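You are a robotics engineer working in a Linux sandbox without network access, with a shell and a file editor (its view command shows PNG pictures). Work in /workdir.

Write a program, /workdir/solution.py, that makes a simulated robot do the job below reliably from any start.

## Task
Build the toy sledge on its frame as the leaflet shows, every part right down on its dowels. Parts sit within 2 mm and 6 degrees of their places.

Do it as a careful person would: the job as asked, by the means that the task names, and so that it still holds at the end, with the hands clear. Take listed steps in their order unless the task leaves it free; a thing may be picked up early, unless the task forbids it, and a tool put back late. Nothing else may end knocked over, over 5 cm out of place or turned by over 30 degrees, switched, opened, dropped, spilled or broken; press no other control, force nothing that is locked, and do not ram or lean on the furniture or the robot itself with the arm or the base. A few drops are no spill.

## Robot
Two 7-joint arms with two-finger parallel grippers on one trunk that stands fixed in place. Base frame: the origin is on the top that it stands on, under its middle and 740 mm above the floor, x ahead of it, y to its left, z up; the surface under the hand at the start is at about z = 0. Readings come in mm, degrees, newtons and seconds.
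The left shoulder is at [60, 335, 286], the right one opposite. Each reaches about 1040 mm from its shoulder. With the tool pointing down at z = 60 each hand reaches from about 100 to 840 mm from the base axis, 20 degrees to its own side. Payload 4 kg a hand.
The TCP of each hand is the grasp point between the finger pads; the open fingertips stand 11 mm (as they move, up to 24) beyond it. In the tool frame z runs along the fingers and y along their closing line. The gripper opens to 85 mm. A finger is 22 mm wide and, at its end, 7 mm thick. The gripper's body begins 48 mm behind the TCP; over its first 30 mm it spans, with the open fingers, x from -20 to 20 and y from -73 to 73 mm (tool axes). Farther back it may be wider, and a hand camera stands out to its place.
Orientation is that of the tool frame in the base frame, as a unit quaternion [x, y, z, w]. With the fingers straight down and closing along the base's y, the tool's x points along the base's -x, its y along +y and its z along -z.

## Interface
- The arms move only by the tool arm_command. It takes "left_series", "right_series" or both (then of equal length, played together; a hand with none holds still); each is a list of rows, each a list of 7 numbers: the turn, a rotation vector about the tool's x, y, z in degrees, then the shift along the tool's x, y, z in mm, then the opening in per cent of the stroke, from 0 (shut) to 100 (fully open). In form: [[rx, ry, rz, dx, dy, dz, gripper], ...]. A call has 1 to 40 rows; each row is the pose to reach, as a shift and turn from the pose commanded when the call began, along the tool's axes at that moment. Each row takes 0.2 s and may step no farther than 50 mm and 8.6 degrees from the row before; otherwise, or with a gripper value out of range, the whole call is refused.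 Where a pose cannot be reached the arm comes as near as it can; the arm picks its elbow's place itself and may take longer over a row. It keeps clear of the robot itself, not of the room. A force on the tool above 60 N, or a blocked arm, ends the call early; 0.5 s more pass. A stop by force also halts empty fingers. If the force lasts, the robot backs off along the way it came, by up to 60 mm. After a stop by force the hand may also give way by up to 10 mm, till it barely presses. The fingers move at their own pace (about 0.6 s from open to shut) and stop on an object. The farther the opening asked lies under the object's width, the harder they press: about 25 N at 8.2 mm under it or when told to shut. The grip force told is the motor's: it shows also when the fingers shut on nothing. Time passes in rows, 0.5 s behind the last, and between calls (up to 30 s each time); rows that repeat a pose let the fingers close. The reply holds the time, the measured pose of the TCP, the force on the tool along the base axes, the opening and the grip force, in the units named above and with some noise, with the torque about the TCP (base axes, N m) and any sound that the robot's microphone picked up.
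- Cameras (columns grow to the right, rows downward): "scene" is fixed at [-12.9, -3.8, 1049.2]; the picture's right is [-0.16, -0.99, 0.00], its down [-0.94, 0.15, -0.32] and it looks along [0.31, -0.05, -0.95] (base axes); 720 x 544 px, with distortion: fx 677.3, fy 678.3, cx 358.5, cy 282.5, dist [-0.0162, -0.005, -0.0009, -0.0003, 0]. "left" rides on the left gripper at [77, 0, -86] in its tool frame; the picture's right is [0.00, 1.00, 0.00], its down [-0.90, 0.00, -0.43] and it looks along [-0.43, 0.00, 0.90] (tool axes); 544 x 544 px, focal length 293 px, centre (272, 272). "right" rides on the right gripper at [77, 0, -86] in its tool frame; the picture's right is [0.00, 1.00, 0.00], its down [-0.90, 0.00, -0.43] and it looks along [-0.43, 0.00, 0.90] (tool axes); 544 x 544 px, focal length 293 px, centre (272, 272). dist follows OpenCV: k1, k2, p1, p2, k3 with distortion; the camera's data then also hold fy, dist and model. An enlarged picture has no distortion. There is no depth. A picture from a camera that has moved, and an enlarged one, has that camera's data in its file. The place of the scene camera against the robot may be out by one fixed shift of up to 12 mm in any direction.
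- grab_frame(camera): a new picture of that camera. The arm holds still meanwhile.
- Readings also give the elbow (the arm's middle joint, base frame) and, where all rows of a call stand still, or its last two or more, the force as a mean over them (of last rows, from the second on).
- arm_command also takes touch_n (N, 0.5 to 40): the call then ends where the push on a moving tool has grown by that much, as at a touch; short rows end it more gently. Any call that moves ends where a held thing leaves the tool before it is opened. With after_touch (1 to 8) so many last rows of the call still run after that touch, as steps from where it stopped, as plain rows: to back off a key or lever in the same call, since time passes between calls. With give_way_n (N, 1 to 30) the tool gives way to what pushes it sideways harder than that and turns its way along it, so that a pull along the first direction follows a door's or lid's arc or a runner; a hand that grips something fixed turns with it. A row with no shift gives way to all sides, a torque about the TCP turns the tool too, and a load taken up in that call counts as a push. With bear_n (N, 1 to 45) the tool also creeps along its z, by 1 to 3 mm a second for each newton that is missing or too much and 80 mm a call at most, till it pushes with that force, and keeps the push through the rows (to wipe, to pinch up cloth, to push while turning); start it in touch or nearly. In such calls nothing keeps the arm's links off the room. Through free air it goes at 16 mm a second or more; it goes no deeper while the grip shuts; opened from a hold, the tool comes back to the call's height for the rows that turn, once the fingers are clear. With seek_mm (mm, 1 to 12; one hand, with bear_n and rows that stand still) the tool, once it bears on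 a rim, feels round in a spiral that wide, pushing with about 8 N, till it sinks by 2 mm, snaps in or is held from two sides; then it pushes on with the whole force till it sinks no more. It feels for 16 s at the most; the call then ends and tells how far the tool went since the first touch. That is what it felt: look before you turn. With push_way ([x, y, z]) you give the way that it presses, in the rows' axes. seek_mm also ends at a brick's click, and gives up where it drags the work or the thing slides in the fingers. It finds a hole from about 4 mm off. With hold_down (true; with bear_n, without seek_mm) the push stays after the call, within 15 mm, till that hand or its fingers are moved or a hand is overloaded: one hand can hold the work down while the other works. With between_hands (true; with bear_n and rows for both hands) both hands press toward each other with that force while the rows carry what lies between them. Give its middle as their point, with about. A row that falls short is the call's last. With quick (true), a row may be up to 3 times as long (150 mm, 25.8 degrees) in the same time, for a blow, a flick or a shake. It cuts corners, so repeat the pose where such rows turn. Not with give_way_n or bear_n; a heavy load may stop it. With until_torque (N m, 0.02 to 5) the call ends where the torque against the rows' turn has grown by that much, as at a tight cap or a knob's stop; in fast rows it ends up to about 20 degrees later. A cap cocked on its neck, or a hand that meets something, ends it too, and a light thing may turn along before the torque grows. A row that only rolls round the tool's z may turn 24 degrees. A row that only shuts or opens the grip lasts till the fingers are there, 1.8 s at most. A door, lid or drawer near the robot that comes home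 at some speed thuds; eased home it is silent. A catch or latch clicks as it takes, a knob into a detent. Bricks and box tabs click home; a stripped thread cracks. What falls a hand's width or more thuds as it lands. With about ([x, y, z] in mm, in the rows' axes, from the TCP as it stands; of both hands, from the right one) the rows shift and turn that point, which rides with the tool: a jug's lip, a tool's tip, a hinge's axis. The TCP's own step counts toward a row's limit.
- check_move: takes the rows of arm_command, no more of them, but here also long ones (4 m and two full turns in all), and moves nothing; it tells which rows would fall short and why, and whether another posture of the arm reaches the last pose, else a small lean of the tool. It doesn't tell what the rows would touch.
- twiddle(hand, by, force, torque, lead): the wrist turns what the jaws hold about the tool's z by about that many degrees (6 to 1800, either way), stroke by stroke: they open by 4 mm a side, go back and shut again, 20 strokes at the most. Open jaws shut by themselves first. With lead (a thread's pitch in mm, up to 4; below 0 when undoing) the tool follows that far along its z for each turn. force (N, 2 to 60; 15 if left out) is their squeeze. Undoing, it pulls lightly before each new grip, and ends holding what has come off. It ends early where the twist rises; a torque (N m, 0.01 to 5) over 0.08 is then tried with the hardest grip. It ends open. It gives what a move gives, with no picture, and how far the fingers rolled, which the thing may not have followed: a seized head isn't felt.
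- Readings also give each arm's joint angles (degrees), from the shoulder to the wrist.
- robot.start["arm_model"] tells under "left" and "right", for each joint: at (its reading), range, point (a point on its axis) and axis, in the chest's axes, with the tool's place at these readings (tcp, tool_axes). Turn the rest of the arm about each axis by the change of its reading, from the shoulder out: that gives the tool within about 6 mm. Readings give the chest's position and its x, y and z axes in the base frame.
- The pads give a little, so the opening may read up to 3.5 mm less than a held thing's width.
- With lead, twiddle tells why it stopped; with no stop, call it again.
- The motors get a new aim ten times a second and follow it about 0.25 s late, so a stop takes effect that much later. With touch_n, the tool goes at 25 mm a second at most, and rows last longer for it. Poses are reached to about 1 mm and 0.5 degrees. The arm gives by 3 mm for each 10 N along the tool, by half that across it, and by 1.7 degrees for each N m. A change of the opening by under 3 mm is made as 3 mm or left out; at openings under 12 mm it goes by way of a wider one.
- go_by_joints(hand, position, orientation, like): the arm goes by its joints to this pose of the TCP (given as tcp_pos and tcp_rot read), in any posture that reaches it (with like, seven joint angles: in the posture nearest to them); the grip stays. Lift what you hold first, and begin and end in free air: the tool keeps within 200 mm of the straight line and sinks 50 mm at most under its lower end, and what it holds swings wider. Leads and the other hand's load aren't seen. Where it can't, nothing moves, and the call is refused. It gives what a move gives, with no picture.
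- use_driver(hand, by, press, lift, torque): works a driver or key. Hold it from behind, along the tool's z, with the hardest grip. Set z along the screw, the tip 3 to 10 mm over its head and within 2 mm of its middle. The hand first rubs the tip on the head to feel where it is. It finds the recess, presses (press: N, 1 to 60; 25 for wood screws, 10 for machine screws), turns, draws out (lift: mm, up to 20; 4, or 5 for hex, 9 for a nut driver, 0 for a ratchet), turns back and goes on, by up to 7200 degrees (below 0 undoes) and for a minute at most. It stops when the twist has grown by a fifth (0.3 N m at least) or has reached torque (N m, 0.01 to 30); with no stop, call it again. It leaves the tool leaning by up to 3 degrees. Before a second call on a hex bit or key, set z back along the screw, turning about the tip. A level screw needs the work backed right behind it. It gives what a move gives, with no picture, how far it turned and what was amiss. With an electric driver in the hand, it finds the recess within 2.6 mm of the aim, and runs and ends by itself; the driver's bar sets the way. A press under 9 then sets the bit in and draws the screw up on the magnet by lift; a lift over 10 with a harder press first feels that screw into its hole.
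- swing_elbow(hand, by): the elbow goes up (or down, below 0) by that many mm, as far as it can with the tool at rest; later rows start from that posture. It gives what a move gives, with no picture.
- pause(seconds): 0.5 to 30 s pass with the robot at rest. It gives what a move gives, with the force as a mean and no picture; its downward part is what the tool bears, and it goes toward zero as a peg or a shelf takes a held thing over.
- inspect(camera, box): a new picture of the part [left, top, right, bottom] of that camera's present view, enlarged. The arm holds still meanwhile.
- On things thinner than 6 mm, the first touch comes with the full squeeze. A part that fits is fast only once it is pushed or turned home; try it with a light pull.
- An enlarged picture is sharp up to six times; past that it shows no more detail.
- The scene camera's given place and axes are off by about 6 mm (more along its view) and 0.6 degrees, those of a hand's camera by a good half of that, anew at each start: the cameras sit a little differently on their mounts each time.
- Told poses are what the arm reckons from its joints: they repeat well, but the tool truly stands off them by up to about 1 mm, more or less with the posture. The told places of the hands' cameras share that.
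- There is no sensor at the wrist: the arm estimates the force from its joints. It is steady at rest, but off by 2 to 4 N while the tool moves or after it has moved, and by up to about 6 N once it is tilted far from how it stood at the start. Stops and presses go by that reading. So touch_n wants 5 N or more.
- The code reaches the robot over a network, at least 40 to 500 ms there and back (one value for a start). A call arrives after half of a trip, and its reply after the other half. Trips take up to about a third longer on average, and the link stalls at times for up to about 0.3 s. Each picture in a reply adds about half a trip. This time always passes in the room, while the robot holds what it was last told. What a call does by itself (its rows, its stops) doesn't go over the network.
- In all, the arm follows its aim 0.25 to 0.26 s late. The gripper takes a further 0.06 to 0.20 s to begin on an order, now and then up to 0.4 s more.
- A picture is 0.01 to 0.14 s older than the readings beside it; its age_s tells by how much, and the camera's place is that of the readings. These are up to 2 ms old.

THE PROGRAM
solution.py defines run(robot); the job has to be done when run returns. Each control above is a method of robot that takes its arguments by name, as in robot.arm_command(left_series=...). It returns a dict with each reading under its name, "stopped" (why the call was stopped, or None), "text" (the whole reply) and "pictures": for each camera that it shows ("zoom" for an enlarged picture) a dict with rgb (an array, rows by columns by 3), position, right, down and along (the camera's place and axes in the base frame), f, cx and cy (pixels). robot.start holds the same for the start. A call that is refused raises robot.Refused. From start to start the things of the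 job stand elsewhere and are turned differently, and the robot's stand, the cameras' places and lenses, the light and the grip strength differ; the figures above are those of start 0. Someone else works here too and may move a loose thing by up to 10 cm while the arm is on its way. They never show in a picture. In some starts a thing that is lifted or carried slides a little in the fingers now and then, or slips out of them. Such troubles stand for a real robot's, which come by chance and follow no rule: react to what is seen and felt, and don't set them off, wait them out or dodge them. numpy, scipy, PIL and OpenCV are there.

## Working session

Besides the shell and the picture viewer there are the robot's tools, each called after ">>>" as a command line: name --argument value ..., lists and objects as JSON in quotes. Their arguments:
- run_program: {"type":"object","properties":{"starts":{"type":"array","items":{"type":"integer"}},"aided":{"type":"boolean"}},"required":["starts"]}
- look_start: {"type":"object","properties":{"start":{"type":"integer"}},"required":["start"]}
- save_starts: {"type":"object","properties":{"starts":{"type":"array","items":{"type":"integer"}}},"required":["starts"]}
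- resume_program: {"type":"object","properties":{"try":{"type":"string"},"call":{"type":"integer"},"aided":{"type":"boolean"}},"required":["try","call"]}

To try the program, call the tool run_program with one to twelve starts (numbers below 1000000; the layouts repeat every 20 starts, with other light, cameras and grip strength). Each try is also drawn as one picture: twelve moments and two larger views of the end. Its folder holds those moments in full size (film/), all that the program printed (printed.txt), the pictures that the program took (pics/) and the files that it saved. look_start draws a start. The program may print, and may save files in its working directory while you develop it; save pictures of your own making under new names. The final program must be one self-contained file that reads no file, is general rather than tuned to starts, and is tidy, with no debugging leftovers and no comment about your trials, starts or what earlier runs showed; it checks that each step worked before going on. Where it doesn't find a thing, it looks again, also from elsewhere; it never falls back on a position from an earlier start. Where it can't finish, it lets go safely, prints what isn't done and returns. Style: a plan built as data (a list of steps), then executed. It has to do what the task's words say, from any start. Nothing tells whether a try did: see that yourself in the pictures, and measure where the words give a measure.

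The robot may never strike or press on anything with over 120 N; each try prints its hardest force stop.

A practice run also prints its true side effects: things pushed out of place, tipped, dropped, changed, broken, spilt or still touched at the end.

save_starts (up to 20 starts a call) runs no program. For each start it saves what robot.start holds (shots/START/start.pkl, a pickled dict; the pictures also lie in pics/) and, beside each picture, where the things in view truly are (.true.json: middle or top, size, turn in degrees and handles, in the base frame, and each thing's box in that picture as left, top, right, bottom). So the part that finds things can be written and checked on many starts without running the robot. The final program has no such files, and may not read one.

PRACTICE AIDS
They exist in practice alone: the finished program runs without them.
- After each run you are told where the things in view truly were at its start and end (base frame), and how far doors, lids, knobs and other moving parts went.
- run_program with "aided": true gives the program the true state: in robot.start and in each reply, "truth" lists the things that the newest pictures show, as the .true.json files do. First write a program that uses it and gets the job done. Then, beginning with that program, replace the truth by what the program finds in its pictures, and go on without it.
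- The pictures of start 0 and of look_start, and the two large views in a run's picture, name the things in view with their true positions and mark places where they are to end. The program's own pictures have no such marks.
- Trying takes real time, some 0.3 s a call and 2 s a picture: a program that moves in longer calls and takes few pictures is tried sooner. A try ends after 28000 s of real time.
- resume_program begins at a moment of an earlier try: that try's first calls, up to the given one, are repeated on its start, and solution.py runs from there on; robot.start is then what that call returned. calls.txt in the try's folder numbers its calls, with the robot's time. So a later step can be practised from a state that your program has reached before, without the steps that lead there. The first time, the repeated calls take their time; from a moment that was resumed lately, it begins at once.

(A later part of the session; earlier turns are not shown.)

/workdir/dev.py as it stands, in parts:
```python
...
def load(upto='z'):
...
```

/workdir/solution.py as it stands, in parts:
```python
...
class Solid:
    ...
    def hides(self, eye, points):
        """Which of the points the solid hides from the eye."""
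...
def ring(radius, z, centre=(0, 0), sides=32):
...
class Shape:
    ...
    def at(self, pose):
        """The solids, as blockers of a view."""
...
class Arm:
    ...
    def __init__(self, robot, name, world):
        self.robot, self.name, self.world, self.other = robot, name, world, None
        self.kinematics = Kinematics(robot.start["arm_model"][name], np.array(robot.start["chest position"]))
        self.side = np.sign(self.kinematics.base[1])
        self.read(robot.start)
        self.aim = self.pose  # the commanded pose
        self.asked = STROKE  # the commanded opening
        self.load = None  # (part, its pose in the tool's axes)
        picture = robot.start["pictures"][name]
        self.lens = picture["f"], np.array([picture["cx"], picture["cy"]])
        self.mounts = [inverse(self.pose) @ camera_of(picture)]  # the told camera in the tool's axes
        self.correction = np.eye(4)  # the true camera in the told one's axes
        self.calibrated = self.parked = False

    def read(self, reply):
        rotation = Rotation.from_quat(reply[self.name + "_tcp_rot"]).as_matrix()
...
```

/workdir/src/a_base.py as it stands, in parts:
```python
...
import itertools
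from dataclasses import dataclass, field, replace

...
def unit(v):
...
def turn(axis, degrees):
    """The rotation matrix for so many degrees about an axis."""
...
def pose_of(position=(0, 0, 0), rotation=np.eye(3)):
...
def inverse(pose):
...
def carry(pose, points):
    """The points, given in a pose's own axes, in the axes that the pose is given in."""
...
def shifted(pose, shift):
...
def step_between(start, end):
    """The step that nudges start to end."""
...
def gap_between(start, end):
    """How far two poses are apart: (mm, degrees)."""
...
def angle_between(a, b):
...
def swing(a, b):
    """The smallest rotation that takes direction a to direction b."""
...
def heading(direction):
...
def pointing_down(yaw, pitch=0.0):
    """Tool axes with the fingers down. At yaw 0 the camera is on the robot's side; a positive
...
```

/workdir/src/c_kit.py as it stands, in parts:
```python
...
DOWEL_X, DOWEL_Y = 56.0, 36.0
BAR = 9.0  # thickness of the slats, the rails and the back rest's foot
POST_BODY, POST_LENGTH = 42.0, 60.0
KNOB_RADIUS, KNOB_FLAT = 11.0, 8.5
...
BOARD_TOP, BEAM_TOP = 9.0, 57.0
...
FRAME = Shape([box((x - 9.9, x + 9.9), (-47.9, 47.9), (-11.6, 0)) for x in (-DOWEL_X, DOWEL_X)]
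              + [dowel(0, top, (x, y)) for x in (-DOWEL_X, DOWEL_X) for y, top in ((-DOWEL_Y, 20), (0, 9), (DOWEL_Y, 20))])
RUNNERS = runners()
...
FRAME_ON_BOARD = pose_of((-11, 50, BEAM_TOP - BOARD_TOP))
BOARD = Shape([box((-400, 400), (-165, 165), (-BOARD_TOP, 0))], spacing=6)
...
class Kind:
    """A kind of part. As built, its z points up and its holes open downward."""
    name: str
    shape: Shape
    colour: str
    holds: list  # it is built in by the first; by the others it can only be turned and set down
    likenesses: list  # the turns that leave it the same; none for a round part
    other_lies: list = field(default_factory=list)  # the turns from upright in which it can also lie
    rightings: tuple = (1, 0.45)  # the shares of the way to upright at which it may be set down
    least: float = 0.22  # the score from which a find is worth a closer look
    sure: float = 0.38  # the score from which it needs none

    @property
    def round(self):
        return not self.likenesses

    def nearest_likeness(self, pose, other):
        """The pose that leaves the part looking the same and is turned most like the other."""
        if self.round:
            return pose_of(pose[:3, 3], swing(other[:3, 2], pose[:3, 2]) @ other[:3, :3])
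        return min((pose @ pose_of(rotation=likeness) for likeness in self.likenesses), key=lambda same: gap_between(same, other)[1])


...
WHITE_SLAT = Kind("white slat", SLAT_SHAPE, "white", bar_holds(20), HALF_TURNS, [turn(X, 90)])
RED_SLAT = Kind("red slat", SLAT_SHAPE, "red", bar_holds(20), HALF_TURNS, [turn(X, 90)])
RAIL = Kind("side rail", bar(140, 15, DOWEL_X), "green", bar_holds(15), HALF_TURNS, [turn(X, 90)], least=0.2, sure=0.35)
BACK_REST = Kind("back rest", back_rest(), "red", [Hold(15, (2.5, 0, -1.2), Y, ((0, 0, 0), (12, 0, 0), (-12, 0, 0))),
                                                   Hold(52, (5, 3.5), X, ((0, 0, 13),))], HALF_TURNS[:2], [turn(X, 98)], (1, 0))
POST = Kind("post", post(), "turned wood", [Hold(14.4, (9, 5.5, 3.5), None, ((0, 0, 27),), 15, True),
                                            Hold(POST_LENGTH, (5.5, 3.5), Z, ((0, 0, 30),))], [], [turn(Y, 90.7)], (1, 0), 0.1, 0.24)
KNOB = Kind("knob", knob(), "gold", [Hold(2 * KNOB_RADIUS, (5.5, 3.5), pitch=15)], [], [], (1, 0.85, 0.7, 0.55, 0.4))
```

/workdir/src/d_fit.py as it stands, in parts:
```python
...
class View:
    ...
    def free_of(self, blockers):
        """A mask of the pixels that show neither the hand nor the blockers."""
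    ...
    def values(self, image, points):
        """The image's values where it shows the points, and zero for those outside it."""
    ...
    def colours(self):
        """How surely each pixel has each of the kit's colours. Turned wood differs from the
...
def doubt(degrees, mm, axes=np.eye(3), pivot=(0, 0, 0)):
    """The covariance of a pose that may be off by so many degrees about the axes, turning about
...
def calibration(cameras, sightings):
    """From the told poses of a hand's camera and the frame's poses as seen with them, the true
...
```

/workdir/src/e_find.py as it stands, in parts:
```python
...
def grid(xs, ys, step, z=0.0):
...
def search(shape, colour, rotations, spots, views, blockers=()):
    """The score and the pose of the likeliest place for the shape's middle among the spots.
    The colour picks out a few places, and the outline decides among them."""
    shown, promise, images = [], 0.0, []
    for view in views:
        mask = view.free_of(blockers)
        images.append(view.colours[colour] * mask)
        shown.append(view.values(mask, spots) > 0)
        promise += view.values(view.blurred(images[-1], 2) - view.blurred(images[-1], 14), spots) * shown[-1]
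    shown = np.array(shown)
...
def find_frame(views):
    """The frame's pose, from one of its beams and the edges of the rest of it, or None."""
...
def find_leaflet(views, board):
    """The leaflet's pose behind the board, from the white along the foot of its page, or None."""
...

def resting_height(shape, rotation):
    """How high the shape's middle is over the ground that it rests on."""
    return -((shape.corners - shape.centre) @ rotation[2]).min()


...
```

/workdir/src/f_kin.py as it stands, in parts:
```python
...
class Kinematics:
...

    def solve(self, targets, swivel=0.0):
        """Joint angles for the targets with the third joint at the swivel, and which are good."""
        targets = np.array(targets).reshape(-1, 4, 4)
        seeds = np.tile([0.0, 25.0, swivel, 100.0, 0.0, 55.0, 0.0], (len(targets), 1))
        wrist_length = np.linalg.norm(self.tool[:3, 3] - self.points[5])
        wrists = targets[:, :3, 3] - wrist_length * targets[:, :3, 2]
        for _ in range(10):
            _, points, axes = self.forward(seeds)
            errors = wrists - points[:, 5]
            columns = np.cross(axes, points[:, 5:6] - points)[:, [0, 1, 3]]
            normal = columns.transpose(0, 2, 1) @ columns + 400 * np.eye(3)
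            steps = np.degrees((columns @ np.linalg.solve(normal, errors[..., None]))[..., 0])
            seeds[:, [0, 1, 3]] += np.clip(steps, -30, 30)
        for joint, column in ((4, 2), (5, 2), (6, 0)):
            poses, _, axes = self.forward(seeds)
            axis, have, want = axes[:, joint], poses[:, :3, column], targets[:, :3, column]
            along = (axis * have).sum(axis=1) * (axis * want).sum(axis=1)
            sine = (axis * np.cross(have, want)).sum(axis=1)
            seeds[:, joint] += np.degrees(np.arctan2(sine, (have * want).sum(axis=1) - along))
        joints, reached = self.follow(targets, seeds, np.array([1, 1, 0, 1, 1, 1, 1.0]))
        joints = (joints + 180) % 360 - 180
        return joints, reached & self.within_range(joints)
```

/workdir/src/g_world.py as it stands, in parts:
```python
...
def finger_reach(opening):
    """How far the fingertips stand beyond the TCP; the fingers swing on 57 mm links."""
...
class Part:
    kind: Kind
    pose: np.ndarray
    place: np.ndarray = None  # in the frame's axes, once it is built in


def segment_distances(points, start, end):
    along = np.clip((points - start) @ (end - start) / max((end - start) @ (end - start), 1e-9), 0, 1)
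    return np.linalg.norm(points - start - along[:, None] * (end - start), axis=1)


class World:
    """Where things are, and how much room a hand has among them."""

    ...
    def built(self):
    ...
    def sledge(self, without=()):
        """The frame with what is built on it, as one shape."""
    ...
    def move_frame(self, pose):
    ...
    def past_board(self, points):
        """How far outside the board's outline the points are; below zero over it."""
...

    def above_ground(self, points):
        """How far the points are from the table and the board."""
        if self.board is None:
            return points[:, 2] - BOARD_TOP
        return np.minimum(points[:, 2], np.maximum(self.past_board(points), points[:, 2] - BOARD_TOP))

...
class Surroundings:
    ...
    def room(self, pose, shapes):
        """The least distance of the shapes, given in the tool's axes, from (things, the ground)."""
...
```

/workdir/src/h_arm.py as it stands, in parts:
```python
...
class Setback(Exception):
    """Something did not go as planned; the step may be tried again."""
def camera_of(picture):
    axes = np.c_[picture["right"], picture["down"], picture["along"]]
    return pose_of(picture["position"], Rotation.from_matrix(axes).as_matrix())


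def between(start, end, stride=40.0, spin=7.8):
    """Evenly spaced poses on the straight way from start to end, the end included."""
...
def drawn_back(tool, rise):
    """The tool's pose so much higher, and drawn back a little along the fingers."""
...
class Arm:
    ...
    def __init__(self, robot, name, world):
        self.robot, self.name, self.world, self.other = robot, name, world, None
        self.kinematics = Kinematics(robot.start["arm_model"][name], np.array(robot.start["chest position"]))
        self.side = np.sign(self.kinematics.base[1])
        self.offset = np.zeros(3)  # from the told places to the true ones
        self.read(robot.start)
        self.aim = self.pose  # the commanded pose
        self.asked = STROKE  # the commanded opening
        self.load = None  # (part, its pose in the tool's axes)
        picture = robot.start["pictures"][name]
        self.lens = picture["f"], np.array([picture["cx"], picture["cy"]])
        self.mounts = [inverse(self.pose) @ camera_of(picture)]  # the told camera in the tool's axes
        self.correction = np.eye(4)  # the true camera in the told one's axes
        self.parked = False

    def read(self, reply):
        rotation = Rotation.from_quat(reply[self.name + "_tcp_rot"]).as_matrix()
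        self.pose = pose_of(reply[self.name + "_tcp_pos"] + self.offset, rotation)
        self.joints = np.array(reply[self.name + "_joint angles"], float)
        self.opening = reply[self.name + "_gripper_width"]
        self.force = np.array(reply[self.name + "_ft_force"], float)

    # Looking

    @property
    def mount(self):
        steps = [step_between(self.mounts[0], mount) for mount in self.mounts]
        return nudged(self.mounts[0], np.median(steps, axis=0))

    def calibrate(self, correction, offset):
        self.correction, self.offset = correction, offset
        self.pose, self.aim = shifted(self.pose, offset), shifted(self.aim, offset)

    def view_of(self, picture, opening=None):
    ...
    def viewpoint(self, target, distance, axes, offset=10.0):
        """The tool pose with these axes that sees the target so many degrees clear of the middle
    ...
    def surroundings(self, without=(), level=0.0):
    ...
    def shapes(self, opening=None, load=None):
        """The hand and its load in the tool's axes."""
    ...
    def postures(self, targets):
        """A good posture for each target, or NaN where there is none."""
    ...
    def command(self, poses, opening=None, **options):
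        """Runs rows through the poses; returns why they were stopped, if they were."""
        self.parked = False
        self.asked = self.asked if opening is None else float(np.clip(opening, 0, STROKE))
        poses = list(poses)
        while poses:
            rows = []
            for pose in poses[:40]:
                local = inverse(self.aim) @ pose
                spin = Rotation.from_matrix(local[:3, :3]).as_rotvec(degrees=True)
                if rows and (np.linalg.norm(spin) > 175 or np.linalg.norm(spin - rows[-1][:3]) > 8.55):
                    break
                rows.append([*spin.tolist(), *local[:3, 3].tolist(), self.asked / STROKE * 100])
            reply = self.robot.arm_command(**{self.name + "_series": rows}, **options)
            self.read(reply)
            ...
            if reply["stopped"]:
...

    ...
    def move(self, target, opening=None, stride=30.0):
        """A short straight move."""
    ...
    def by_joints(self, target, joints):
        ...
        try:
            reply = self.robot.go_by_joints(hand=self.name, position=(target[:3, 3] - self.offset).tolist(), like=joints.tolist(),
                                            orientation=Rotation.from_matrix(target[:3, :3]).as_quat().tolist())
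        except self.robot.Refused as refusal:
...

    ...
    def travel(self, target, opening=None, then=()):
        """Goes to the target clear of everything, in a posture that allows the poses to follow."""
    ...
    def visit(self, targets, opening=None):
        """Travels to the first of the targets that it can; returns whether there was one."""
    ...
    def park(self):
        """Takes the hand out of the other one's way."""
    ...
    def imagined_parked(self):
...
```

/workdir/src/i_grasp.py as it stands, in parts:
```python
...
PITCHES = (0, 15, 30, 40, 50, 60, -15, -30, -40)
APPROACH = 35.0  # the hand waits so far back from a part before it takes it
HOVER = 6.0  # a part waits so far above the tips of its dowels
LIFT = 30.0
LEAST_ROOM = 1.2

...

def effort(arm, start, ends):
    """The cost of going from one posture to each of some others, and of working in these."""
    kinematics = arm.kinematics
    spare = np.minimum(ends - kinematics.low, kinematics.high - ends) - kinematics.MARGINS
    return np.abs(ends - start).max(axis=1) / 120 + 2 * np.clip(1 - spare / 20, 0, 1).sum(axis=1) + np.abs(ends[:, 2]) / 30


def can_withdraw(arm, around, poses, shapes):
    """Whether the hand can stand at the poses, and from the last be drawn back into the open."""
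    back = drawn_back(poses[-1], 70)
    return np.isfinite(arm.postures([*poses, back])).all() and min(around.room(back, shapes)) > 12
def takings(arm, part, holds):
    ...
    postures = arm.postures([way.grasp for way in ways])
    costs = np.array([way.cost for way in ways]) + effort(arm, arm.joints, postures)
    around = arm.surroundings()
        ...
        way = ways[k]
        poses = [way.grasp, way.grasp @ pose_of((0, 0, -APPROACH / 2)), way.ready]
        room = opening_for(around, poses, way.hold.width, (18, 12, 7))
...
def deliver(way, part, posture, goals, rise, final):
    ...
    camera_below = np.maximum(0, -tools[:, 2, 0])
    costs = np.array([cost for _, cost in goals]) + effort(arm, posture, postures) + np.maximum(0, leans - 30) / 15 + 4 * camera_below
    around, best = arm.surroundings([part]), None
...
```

View /workdir/tmp/v.png

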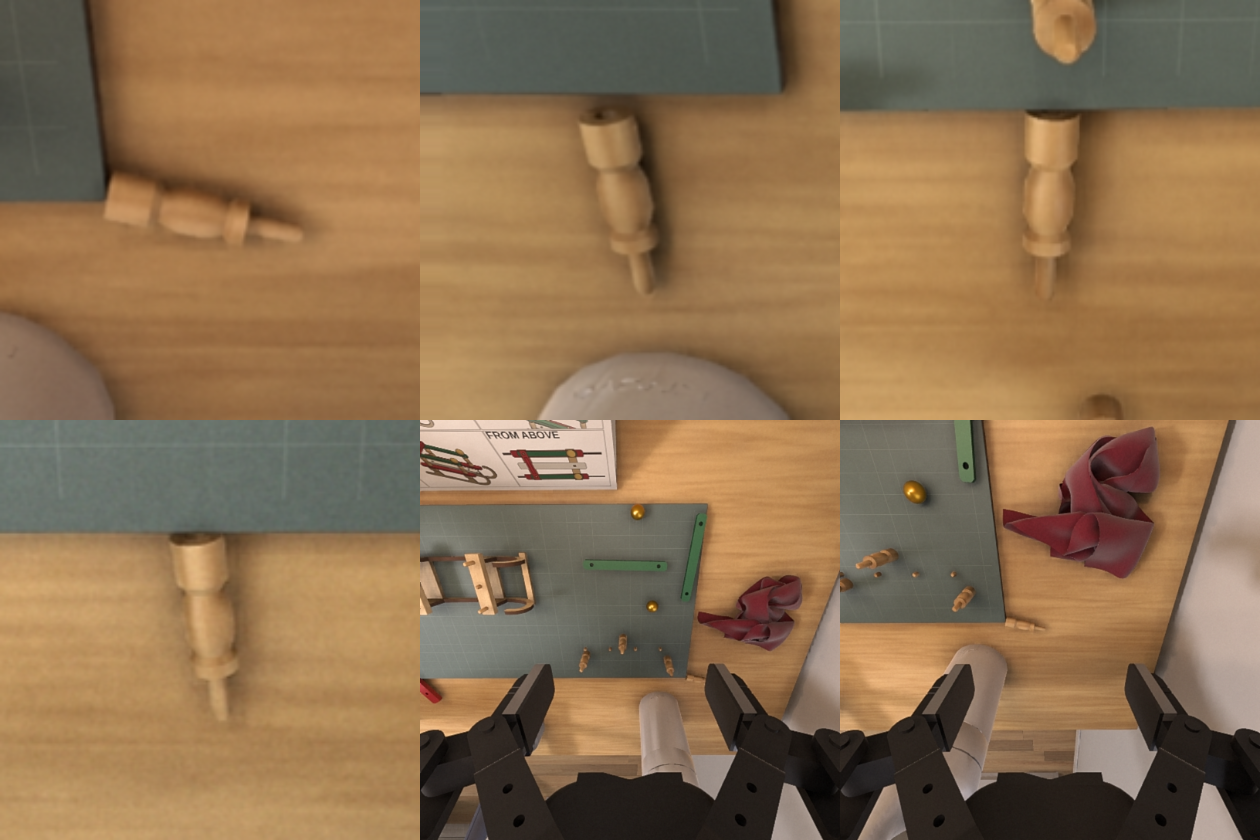

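```bash
cd /workdir && python3 - <<'E'
p='/workdir/src/i_grasp.py'; s=open(p).read()
s=s.replace("APPROACH = 35.0","APPROACH = 50.0").replace("LIFT = 30.0\n","LIFT = 12.0  # a part goes so far straight up from the ground\n")
s=s.replace("poses = [way.grasp, way.grasp @ pose_of((0, 0, -APPROACH / 2)), way.ready]","poses = [way.grasp @ pose_of((0, 0, -back)) for back in np.linspace(0, APPROACH, 4)]")
s=s.replace("back = drawn_back(poses[-1], 70)","back = drawn_back(poses[-1], 60)")
s=s.replace('''def effort(arm, start, ends):
    """The cost of going from one posture to each of some others, and of working in these."""
    kinematics = arm.kinematics
    spare = np.minimum(ends - kinematics.low, kinematics.high - ends) - kinematics.MARGINS
    return np.abs(ends - start).max(axis=1) / 120 + 2 * np.clip(1 - spare / 20, 0, 1).sum(axis=1) + np.abs(ends[:, 2]) / 30


''','')
s=s.replace("effort(arm, arm.joints, postures)","arm.kinematics.effort(arm.joints, postures)").replace("effort(arm, posture, postures)","arm.kinematics.effort(posture, postures)")
open(p,'w').write(s)
p='/workdir/src/f_kin.py'; s=open(p).read()
s=s.replace('''    def solve(self''','''    def effort(self, start, ends):
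        """The cost of going from one posture to each of some others, and of working in these."""
        spare = np.minimum(ends - self.low, self.high - ends) - self.MARGINS
        return np.abs(ends - start).max(axis=1) / 120 + 2 * np.clip(1 - spare / 20, 0, 1).sum(axis=1) + np.abs(ends[:, 2]) / 30

    def solve(self''')
open(p,'w').write(s)
p='/workdir/src/g_world.py'; s=open(p).read()
s=s.replace('''    place: np.ndarray = None  # in the frame's axes, once it is built in
''','''    place: np.ndarray = None  # in the frame's axes, once it is built in

    @property
    def middle(self):
        return carry(self.pose, self.kind.shape.centre)

    @property
    def corners(self):
        return carry(self.pose, self.kind.shape.corners)
''')
open(p,'w').write(s)
p='/workdir/src/h_arm.py'; s=open(p).read()
s=s.replace('''    # Room
''','''    def viewpoints(self, target, distance, slant, blockers, unlike=()):
        """Tool poses that see the target at about this slant, the handiest first. Those come last
        that would see it from the same side as one of some earlier views."""
        poses = [self.viewpoint(target, distance, pointing_down(yaw, 15 - slant + more)) for yaw in range(0, 360, 30) for more in (0, 18)]
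        eyes = np.array([(pose @ self.mount)[:3, 3] for pose in poses])
        costs = self.kinematics.effort(self.joints, self.postures(poses)) + np.tile([0, 0.8], 12)
        for k, eye in enumerate(eyes):
            costs[k] += sum(max(0, 40 - angle_between(eye - target, view.eye - target)) / 6 for view in unlike)
            costs[k] += 9 * any(solid.hides(carry(inverse(pose), eye), carry(inverse(pose), [target]))[0] for solid, pose in blockers)
        return [poses[k] for k in np.argsort(costs)[:np.isfinite(costs).sum()]]

    # Room
''')
open(p,'w').write(s)
E
cat > src/j_look.py <<'E'


# ----------------------------------------------------------------------------------------------
# Keeping track of where things are
# ----------------------------------------------------------------------------------------------

class Lookout:
    """Finds the frame and the parts with the hands' cameras."""

    CALIBRATION_VIEWS = ((0, 0), (90, 35), (180, -10), (270, 30))  # the hand's yaw and pitch
    TABLE = np.array([320.0, 0.0]), np.array([340.0, 620.0])  # middle and half size of what is searched

    def __init__(self, robot, world, arms, kit):
        self.robot, self.world, self.arms, self.kit = robot, world, arms, kit

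    def arms_for(self, point):
        return sorted(self.arms, key=lambda arm: -arm.side * point[1])

    def view_from_afar(self, target, distance, radius, unlike=(), without=()):
        """A picture of what is within the radius of the target, by whichever arm can take one; else None."""
        for arm in self.arms_for(target):
            with arm.other.imagined_parked():
                viewpoints = arm.viewpoints(target, distance, 20, self.world.blockers(without), unlike)
            if viewpoints:
                arm.other.park()
                if arm.visit(viewpoints[:6]):
                    return arm.look(None if radius is None else target + ring(radius, 0), 0)
        return None

    # The frame

    def locate_frame(self):
        views = [arm.view_of(self.robot.start["pictures"][arm.name]) for arm in self.arms]
        frame = find_frame(views)
        for x, y in itertools.product((380, 280), (0, 150, -150)):
            if frame is None:
                view = self.view_from_afar(np.array([x, y, 0.0]), 430, None)
                views += [view] * (view is not None)
                frame = find_frame(views[-2:])
        if frame is None:
            raise Setback("the frame was not found")
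        self.world.move_frame(frame)
        self.world.board = frame @ inverse(FRAME_ON_BOARD)
        self.world.leaflet = find_leaflet(views, self.world.board)

    def calibrate(self, arm):
        """Finds how the arm's camera sits on its mount, from views of the frame from all sides."""
        world, cameras, sightings = self.world, [], []
        arm.other.park()
        for yaw, pitch in self.CALIBRATION_VIEWS:
            if arm.visit([arm.viewpoint(world.frame[:3, 3], distance, pointing_down(arm.side * (yaw - less), pitch))
                          for distance in (200, 240) for less in (0, 20)]):
                view = arm.look(carry(world.frame, FRAME.corners), 16)
                fit = measure(FRAME, world.frame, [view], doubt((1, 1, 2), 5), RUNNERS.at(world.frame))
                if fit.quality > 0.7:
                    cameras.append(view.camera)
                    sightings.append(fit.pose)
        if len(sightings) < 3:
            raise Setback(f"the {arm.name} camera did not see the frame well")
        correction, frame, disagreement = calibration(cameras, sightings)
        if disagreement > 1.5:
            raise Setback(f"the {arm.name} camera's views of the frame disagree")
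        if not arm.other.calibrated:
            world.move_frame(pose_of((*frame[:2, 3], BEAM_TOP), turn(Z, heading(frame[:3, 0]))))
            world.board = world.frame @ inverse(FRAME_ON_BOARD)
        arm.calibrate(correction, world.frame[:3, 3] - frame[:3, 3])

    # Loose parts

    def missing(self):
        return self.kit - Counter(part.kind for part in self.world.parts)

    def forget(self, parts):
        self.world.parts = [part for part in self.world.parts if part not in parts]

    def map_table(self):
        """Takes a wide view of either half of the board, and notes the fixtures and the parts in them."""
        world, views = self.world, []
        for arm in self.arms:
            arm.other.park()
            target = world.board[:3, 3] + (30, 280 * arm.side, 0)
            if arm.visit([arm.viewpoint(target - (0, arm.side * less, 0), 410, pointing_down(180)) for less in (0, 50, 100)]):
                views.append(arm.look())
        fit = measure(BOARD, world.board, views, doubt((0.05, 0.05, 0.7), (2, 2, 0.2)), world.blockers())
        if fit.quality > 0.5:
            world.board = pose_of((*fit.pose[:2, 3], BOARD_TOP), turn(Z, heading(fit.pose[:3, 0])))
        leaflet = find_leaflet(views, world.board)
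        world.leaflet = world.leaflet if leaflet is None else leaflet
        world.clutter = find_cloths(views, world)
        self.survey(views=views)

    def stations(self, hint):
        """(target, distance, radius) of views that cover the table, those nearest the hint first."""
        if hint is not None:
            yield from [(hint * (1, 1, 0), 300, 150)] * 2
        kin = [part.middle for part in self.world.loose if part.kind in self.missing()]
        start = hint if hint is not None else np.mean(kin or [self.world.board[:3, 3]], axis=0) * (0.6, 1, 1)
        targets = grid((150, 551), (-450, 451), 200) + (0, 50, 0)
        for target in sorted(targets, key=lambda target: np.linalg.norm(target - start)) * 2:
            yield target, 335, 150

    def survey(self, hint=None, views=(), kinds=None):
        """Looks about till no part of the kinds is missing."""
        views, refuted, stations = list(views), [], self.stations(hint)
        spots = self.world.spots(*self.TABLE, 2.0)
        if len(self.world.clutter):
            spots = spots[cKDTree(self.world.clutter[:, :2]).query(spots[:, :2], distance_upper_bound=12)[0] > 12]
        for count in itertools.count():
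            for kind in sorted(self.missing(), key=lambda kind: -kind.least):
                while views and kind in self.missing():
                    score, pose = likeliest(kind, spots, views[-4:], self.world.blockers() + refuted)
                    if score < (kind.least if count >= 2 else kind.sure):
                        break
                    part = Part(kind, pose)
                    self.world.parts.append(part)
                    if score < kind.sure and not self.examine(part):
                        self.forget([part])
                        refuted += kind.shape.at(pose)
            if not any(kinds is None or kind in kinds for kind in self.missing()):
                return
            station = next(stations, None)
            if station is None:
                raise Setback("not found: " + ", ".join(kind.name for kind in self.missing()))
            view = self.view_from_afar(*station, unlike=views)
            views += [view] * (view is not None)

    def examine(self, part):
        """Takes a closer look from two sides; returns whether the part is there."""
        views = []
        for _ in range(2):
            view = self.view_from_afar(part.middle, 220, part.kind.shape.radius + 25, views, [part])
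            views += [view] * (view is not None)
        return bool(views) and self.pinpoint(part, views)

    def pinpoint(self, part, views):
        """Measures a loose part in close views; returns whether it is there."""
        kind, blockers = part.kind, self.world.blockers([part])
        score, found = likeliest(kind, self.world.spots(part.middle, 18, 1.2), views, blockers)
        if score < kind.least + 0.04:
            return False
        found = kind.nearest_likeness(found, part.pose)
        guesses = [found] + [part.pose] * (gap_between(found, part.pose)[1] < 30 and gap_between(found, part.pose)[0] < 12)
        fits = [measure(kind.shape, guess, views, doubt(kind.leans, 2.5, guess[:3, :3], guess[:3, :3] @ kind.shape.centre), blockers)
                for guess in guesses]
        fit = max(fits, key=lambda fit: fit.merit)
        level = self.world.settled(kind, fit.pose)
        pivot = level[:3, :3] @ kind.shape.centre
        resting = measure(kind.shape, level, views, doubt((0.2, 0.2, 1.5), (1, 1, 0.5), pivot=pivot), blockers)
        part.pose = (resting if resting.merit > 0.9 * fit.merit else fit).pose
        return True
E
cat > src/k_job.py <<'E'


# ----------------------------------------------------------------------------------------------
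# Building
# ----------------------------------------------------------------------------------------------

@dataclass(eq=False)
class Fitting:
    """A part's place on the sledge, in the frame's axes, and how deep the dowels enter it there."""
    kind: Kind
    position: tuple
    depth: float
    yaw: float = 0.0

    @property
    def place(self):
        return pose_of(self.position, turn(Z, self.yaw))

    @property
    def rise(self):
        return self.depth + HOVER


class Builder:
    TOUCH = 8.0  # N
    ATTEMPTS = 7

    def __init__(self, robot, kit):
        self.world = World()
        self.arms = [Arm(robot, name, self.world) for name in ("right", "left")]
        self.arms[0].other, self.arms[1].other = self.arms[::-1]
        self.lookout = Lookout(robot, self.world, self.arms, kit)
        self.hint = None  # near where a lost part should be

    def get_bearings(self):
        self.lookout.locate_frame()
        for arm in self.arms[::-1]:
            self.lookout.calibrate(arm)
        self.lookout.map_table()

    def fit(self, fitting):
        """Builds one part in, by way of the board if it has to be turned or taken anew."""
        for _ in range(self.ATTEMPTS):
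            try:
                self.lookout.survey(self.hint, kinds=[fitting.kind])
                part, way = self.approach(fitting)
                self.take(part, way)
                if way.final:
                    return self.build_in(part, way, fitting)
                self.set_down(part, way)
            except Setback as setback:
                print(f"{fitting.kind.name}: {setback}")
                self.recover()
        raise Setback(f"a {fitting.kind.name} could not be fitted")

    def lose(self, part, hint):
        self.lookout.forget([part])
        self.hint = hint

    def recover(self):
        for arm in self.arms:
            if arm.load and not arm.holds():
                self.lose(arm.load[0], arm.pose[:3, 3])
                arm.load = None
            if arm.load:
                raise Setback("still holding")
            if not arm.parked:
                arm.command(between(arm.aim, drawn_back(arm.aim, 30)), max(arm.asked, arm.opening, 30), touch_n=self.TOUCH)

    # Taking

    def approach(self, fitting):
        """Brings a hand over a part of the right kind and measures that; returns (part, way)."""
        parts = [part for part in self.world.loose if part.kind is fitting.kind]
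        for _ in range(4):
            choice = choose_way(self.arms, parts, fitting.place, fitting.rise)
            if choice is None:
                raise Setback("no hand can take it as it lies")
            part, way = choice
            arm, planned = way.arm, part.pose
            arm.other.park()
            views = []
            if arm.visit([way.ready @ pose_of((0, y, -back)) for back in (45, 20) for y in (55, -55)], way.opening):
                views.append(arm.look(part.corners, 22))
            arm.travel(way.ready, way.opening, [way.grasp])
            views.append(arm.look(part.corners, 22))
            if not self.lookout.pinpoint(part, views):
                self.lose(part, part.middle)
                raise Setback("it is no longer where it was")
            part.pose = part.kind.nearest_likeness(part.pose, planned)
            distance, angle = gap_between(planned, part.pose)
            way = replace(way, grasp=part.pose @ inverse(planned) @ way.grasp)
            things, ground = arm.surroundings().room(way.grasp, arm.shapes(way.opening))
            if distance < 6 and angle < 4 and things > LEAST_ROOM and ground > 0.5:
                return part, way
        raise Setback("it does not look the same twice")

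    def take(self, part, way):
        arm = way.arm
        arm.move(way.grasp @ pose_of((0, 0, -APPROACH + 15)), way.opening)
        arm.command(between(arm.aim, way.grasp, 5), touch_n=self.TOUCH)
        if gap_between(arm.pose, way.grasp)[0] > 3:
            self.lose(part, part.middle)
            arm.move(way.ready)
            raise Setback("the fingers met something on their way down")
        arm.command([arm.aim], 0)
        arm.load = part, inverse(arm.pose) @ way.grasp @ way.grip
        arm.width = way.hold.width
        if not arm.holds():
            arm.command([arm.aim], way.opening)
            arm.move(way.ready)
            raise Setback("the fingers did not close on it")
        arm.move(shifted(arm.aim, LIFT * Z), stride=8)

    def regauge(self, arm, views):
        """Measures how the part now sits in the fingers."""
        part, grip = arm.load
        guess, axes = arm.pose @ grip, arm.pose[:3, :3]
        pivot = carry(arm.pose, (0, 0, finger_reach(arm.opening) - 4)) - guess[:3, 3]
        firm, slid = (measure(part.kind.shape, guess, views, doubt(degrees, mm, axes, pivot))
                      for degrees, mm in (((0.6, 1.5, 0.6), (1.0, 0.5, 0.6)), ((1.5, 8, 1.5), (4, 0.7, 3))))
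        fit = slid if slid.merit > 1.15 * firm.merit else firm
        if fit.quality < 0.3:
            raise Setback("it is not to be seen in the fingers")
        part.pose = fit.pose
        arm.load = part, inverse(arm.pose) @ fit.pose

    def regauge_frame(self, views, held):
        world = self.world
        blockers = RUNNERS.at(world.frame) + held.kind.shape.at(held.pose)
        fit = measure(world.sledge([held]), world.frame, views, doubt((0.15, 0.15, 1.0), (1.5, 1.5, 0.5)), blockers)
        if fit.quality < 0.45:
            raise Setback("the frame is not where it was")
        world.move_frame(fit.pose)

    # Putting down

    def release(self, way):
        """Takes the push off, opens the fingers and draws the hand back."""
        arm = way.arm
        arm.command([shifted(arm.pose, 0.3 * Z)])
        arm.command([arm.aim], way.release)
        arm.load = None
        arm.move(arm.aim @ pose_of((0, 0, -APPROACH)), stride=12)

    def set_down(self, part, way):
        arm = way.arm
        tool = way.goal @ inverse(arm.load[1])
        arm.travel(shifted(tool, (LIFT + 8) * Z), then=[tool])
        self.regauge(arm, [arm.look(carry(arm.pose @ arm.load[1], part.kind.shape.corners))])
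        tool = part.kind.nearest_likeness(way.goal, part.pose) @ inverse(arm.load[1])
        arm.move(shifted(tool, 8 * Z))
        arm.command(between(arm.aim, shifted(tool, -3 * Z), 1.5), touch_n=self.TOUCH - 2)
        part.pose = arm.pose @ arm.load[1]
        self.release(way)

    def line_up(self, part, way, fitting):
        """Brings the part over its dowels; returns the tool's pose with the part right down."""
        arm, world = way.arm, self.world

        def seat():
            return part.kind.nearest_likeness(world.frame @ fitting.place, arm.pose @ arm.load[1]) @ inverse(arm.load[1])

        for _ in range(4):
            part.pose = arm.pose @ arm.load[1]
            views = [arm.look(np.vstack([part.corners, carry(world.frame, FRAME.corners)]), 8)]
            self.regauge(arm, views)
            self.regauge_frame(views, part)
            hover = shifted(seat(), fitting.rise * Z)
            distance, angle = gap_between(arm.pose, hover)
            arm.move(hover, stride=8)
            if distance < 2.5 and angle < 1.5:
                break
        return seat()

    def push_home(self, arm, seat, fitting):
        """Lowers the part onto its dowels and presses it down; returns how far it then stands proud."""
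        miss = (seat[:3, 3] - arm.pose[:3, 3]) * (1, 1, 0)
        arm.command(between(shifted(arm.aim, miss / 2), shifted(seat, miss / 2 - 3 * Z), 2), touch_n=self.TOUCH)
        proud = arm.pose[2, 3] - seat[2, 3]
        if proud < fitting.depth - 3:
            arm.command([arm.aim] * 6, bear_n=18, push_way=(-arm.aim[2, :3]).tolist())
        return arm.pose[2, 3] - seat[2, 3]

    def build_in(self, part, way, fitting):
        arm, world = way.arm, self.world
        seat = way.goal @ inverse(arm.load[1])
        arm.travel(shifted(seat, (fitting.rise + 12) * Z), then=[seat])
        for _ in range(4):
            seat = self.line_up(part, way, fitting)
            if self.push_home(arm, seat, fitting) < 2:
                break
            arm.move(shifted(arm.pose, (seat[2, 3] + fitting.rise - arm.pose[2, 3]) * Z), stride=5)
        else:
            raise Setback("it does not go onto its dowels")
        part.pose = seat @ arm.load[1]
        part.place = inverse(world.frame) @ part.pose
        self.release(way)
        self.height_of(part, [arm.look(np.vstack([part.corners, carry(world.frame, FRAME.corners)]), 8)])

    def height_of(self, part, views):
        """How far the part stands proud of its place."""
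        self.regauge_frame(views, part)
        fit = measure(part.kind.shape, part.pose, views, doubt((1, 2, 0.3), (0.3, 0.3, 3), part.pose[:3, :3]), self.world.blockers([part]))
        return fit

    def withdraw(self):
        for arm in self.arms:
            arm.park()


# ----------------------------------------------------------------------------------------------
# The plan, in the leaflet's order
# ----------------------------------------------------------------------------------------------

RAIL_LEVEL = BAR + POST_BODY + BAR / 2
SIDES = (DOWEL_Y, -DOWEL_Y)
FITTINGS = [
    Fitting(WHITE_SLAT, (0, 0, BAR / 2), 9),
    *(Fitting(RED_SLAT, (0, y, BAR / 2), 20) for y in SIDES),
    *(Fitting(POST, (x, y, BAR), 11) for x in (-DOWEL_X, DOWEL_X) for y in SIDES),
    *(Fitting(RAIL, (0, y, RAIL_LEVEL), 18) for y in SIDES),
    Fitting(BACK_REST, (-DOWEL_X, 0, RAIL_LEVEL + BAR), 9, yaw=90),
    *(Fitting(KNOB, (DOWEL_X, y, RAIL_LEVEL + BAR / 2 + KNOB_FLAT), 9) for y in SIDES),
]
PLAN = [
    ("find the frame and the parts", Builder.get_bearings, ()),
    *((f"fit a {fitting.kind.name} at {fitting.position[:2]}", Builder.fit, (fitting,)) for fitting in FITTINGS),
    ("take the hands clear", Builder.withdraw, ()),
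]


def run(robot):
    builder = Builder(robot, Counter(fitting.kind for fitting in FITTINGS))
    for number, (_, action, arguments) in enumerate(PLAN):
        try:
            action(builder, *arguments)
        except Setback as setback:
            print(f"Stopped: {setback}. Not done: " + "; ".join(title for title, _, _ in PLAN[number:]))
            return
    print("The sledge is built.")
E
python3 - <<'E'
p='/workdir/src/a_base.py'; s=open(p).read()
s=s.replace("from dataclasses import","from collections import Counter\nfrom dataclasses import")
open(p,'w').write(s)
p='/workdir/src/c_kit.py'; s=open(p).read()
s=s.replace("""    sure: float = 0.38  # the score from which it needs none
""","""    sure: float = 0.38  # the score from which it needs none
    leans: tuple = (9, 4, 2.5)  # by how much it may be turned about its own axes from the lie found
""").replace("(1, 0), 0.1, 0.24)","(1, 0), 0.1, 0.24, (4, 4, 0.1))").replace("(1, 0.85, 0.7, 0.55, 0.4))","(1, 0.85, 0.7, 0.55, 0.4), leans=(0.1, 0.1, 0.1))")
open(p,'w').write(s)
p='/workdir/src/g_world.py'; s=open(p).read()
s=s.replace('''    def above_ground(self''','''    def settled(self, kind, pose):
        """The nearest pose in which a part of the kind rests level on the ground."""
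        ups = [pose[:3, :3] @ likeness @ lie[2] for lie in [np.eye(3), *kind.other_lies] for likeness in kind.likenesses or [np.eye(3)]]
        if kind.round and kind.other_lies:
            ups.append(unit(Z - pose[2, 2] * pose[:3, 2]) + kind.other_lies[0][2, 2] * pose[:3, 2])
        rotation = swing(max(ups, key=lambda up: up[2]), Z) @ pose[:3, :3]
        middle = carry(pose, kind.shape.centre) * (1, 1, 0)
        middle[2] = self.ground(middle) + resting_height(kind.shape, rotation)
        return pose_of(middle - rotation @ kind.shape.centre, rotation)

    def above_ground(self''')
open(p,'w').write(s)
p='/workdir/src/e_find.py'; s=open(p).read()
s=s.replace('''def resting_height(''','''def find_cloths(views, world):
    """Points on the broad red or green things beside the board."""
    spots = grid((-50, 750), (-800, 800), 10.0, 15.0)
    spots = spots[world.past_board(spots) > 5]
    covered = np.zeros(len(spots), bool)
    for view in views:
        coloured = np.maximum(view.colours["red"], view.colours["green"]) * view.free_of(world.blockers()) > 0.4
        size = int(32 * view.ground_scale)
        broad = cv2.morphologyEx(np.uint8(coloured), cv2.MORPH_OPEN, cv2.getStructuringElement(cv2.MORPH_ELLIPSE, (size, size)))
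        covered |= view.values(broad, spots) > 0
    return np.vstack([spots[covered], spots[covered] + 25 * Z])


def resting_height(''')
open(p,'w').write(s)
p='/workdir/src/h_arm.py'; s=open(p).read()
s=s.replace("""        self.load = None  # (part, its pose in the tool's axes)
""","""        self.load = None  # (part, its pose in the tool's axes)
        self.width = 0.0  # of the load between the fingers
""").replace("""        self.parked = False

    def read""","""        self.calibrated = self.parked = False

    def read""").replace("        self.correction, self.offset = correction, offset\n","        self.correction, self.offset, self.calibrated = correction, offset, True\n")
s=s.replace('''    # Looking
''','''    def holds(self):
        return -4.0 < self.opening - self.width < 2.0

    # Looking
''')
open(p,'w').write(s)
E
cat > harness.py <<'E'


# ---- dev harness ----
import pickle, time, traceback, os
np.set_printoptions(precision=2, suppress=True, linewidth=250)
_LOG = open('dev.txt', 'w'); _S = dict(t=0.0, n=0, calls=0, truth=None)
def _log(*a):
    print('%6.1f c%-3d' % (_S['t'], _S['calls']), *a, file=_LOG, flush=True)
def _d(step): return np.r_[np.degrees(step[:3]), step[3:]].round(2)
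class _Robot:
    def __init__(s, r): s.r = r; s.start = r.start; s.Refused = r.Refused
    def __getattr__(s, name):
        def call(**kw):
            rep = getattr(s.r, name)(**kw); _S['calls'] += 1; _S['t'] = rep.get('t', _S['t'])
            if 'truth' in rep and rep['truth']: _S['truth'] = rep['truth']
            if name in ('arm_command', 'go_by_joints'):
                h = kw.get('hand') or ('left' if 'left_series' in kw else 'right')
                opts = {k: v for k, v in kw.items() if not k.endswith('series') and k not in ('position', 'orientation', 'like', 'hand', 'push_way')}
                _log('   ', name[:3], h[0], len(kw.get(h + '_series', ())), opts or '', np.array(rep[h + '_tcp_pos']), 'F', np.array(rep[h + '_ft_force']), 'M', np.array(rep[h + '_moment']), 'w', rep[h + '_gripper_width'], rep[h + '_grasp_force'], rep['stopped'] or '',
                     ' '.join(l for l in rep['text'].split('\n') if l.strip() and not l.startswith(('left_', 'right_', 'chest', 't:')))[:200])
            return rep
        return call
_look = Arm.look
def look(self, *a, **k):
    v = _look(self, *a, **k); v.n = _S['n'] = _S['n'] + 1
    v.meta = dict(arm=self.name, tool=self.pose, opening=self.opening, truth=_S['truth'], call=_S['calls'], frame=self.world.frame, board=self.world.board, leaflet=self.world.leaflet,
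                  parts=[(p.kind.name, p.pose, p.place) for p in self.world.parts], load=self.load and (self.world.parts.index(self.load[0]), self.load[1]), mount=self.mount, correction=self.correction, offset=self.offset)
    pickle.dump(dict(pic=dict(rgb=v.rgb, f=v.focal, cx=v.middle[0] + .5, cy=v.middle[1] + .5), camera=v.camera, hand_pose=v.hand[0][1], **v.meta), open('v%03d.pkl' % v.n, 'wb'))
    _log('  look', v.n, self.name[0], 'f=%.0f' % v.focal)
    return v
Arm.look = look
_measure = measure
def measure(shape, guess, views, covariance, blockers=()):
    f = _measure(shape, guess, views, covariance, blockers)
    _log('  measure r%.0f' % shape.radius, [getattr(v, 'n', 0) for v in views], 'q=%.2f seen=%.0f merit=%.0f' % (f.quality, f.seen, f.merit), _d(step_between(guess, f.pose)))
    return f
_likeliest = likeliest
def likeliest(kind, spots, views, blockers):
    sc, p = _likeliest(kind, spots, views, blockers)
    _log('  likeliest', kind.name, [getattr(v, 'n', 0) for v in views], '%.2f' % sc, None if p is None else (carry(p, kind.shape.centre).round(1), round(angle_between(p[:3, 2], Z))))
    return sc, p
_choose = choose_way
def choose_way(*a, **k):
    c = _choose(*a, **k)
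    if c:
        p, w = c; ds = lambda T: '%d/%d' % (heading(-T[:3, 0]), angle_between(T[:3, 2], -Z) * np.sign(T[2, 0]))
        _log(' way', p.kind.name, p.middle.round(1), w.arm.name, 'final' if w.final else 'relay', 'cost %.1f' % w.cost, ds(w.grasp), '>', ds(w.goal @ inverse(w.grip)), 'open', w.opening, w.release, 'grip', w.grip[:3, 3])
    return c
def _wrap(cls, name, show=False):
    f = getattr(cls, name)
    def g(self, *a, **k):
        _log(name.upper(), *[x.kind.name for x in a if hasattr(x, 'kind')][:1])
        try: r = f(self, *a, **k)
        except Setback as e: _log(name, 'SETBACK', e); raise
        if show: _log(name, '->', r)
        return r
    setattr(cls, name, g)
for _n in ('approach', 'take', 'set_down', 'line_up', 'release', 'recover', 'height_of'): _wrap(Builder, _n)
_wrap(Builder, 'push_home', True)
for _n in ('calibrate', 'map_table', 'examine'): _wrap(Lookout, _n)
_cal = Arm.calibrate
def _calibrate(self, c, o): _log(' calibrated', self.name, _d(step_between(np.eye(4), c)), o); _cal(self, c, o)
Arm.calibrate = _calibrate
_run = run
def run(robot):
    t0 = time.time()
    try: _run(_Robot(robot))
    except Exception: traceback.print_exc(limit=-3); _log(traceback.format_exc())
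    print('sim %.0f s, real %.0f s, %d pictures' % (_S['t'], time.time() - t0, _S['n']))
E
cat > build.sh <<'E'
#!/bin/sh
# ./build.sh [dev]
cd /workdir
if [ "$1" = dev ]; then cat src/*.py harness.py $2 > solution.py; else cat src/*.py > solution.py; fi
python3 -c "import ast;ast.parse(open('/workdir/solution.py').read())" && (python3 -m pyflakes solution.py 2>/dev/null; wc -l solution.py)
E
chmod +x build.sh; ./build.sh dev; cd tmp && python3 -c "
import sys; sys.path.insert(0,'/workdir'); import solution; print(len(solution.PLAN))"
```

```text
1914 solution.py
14
```

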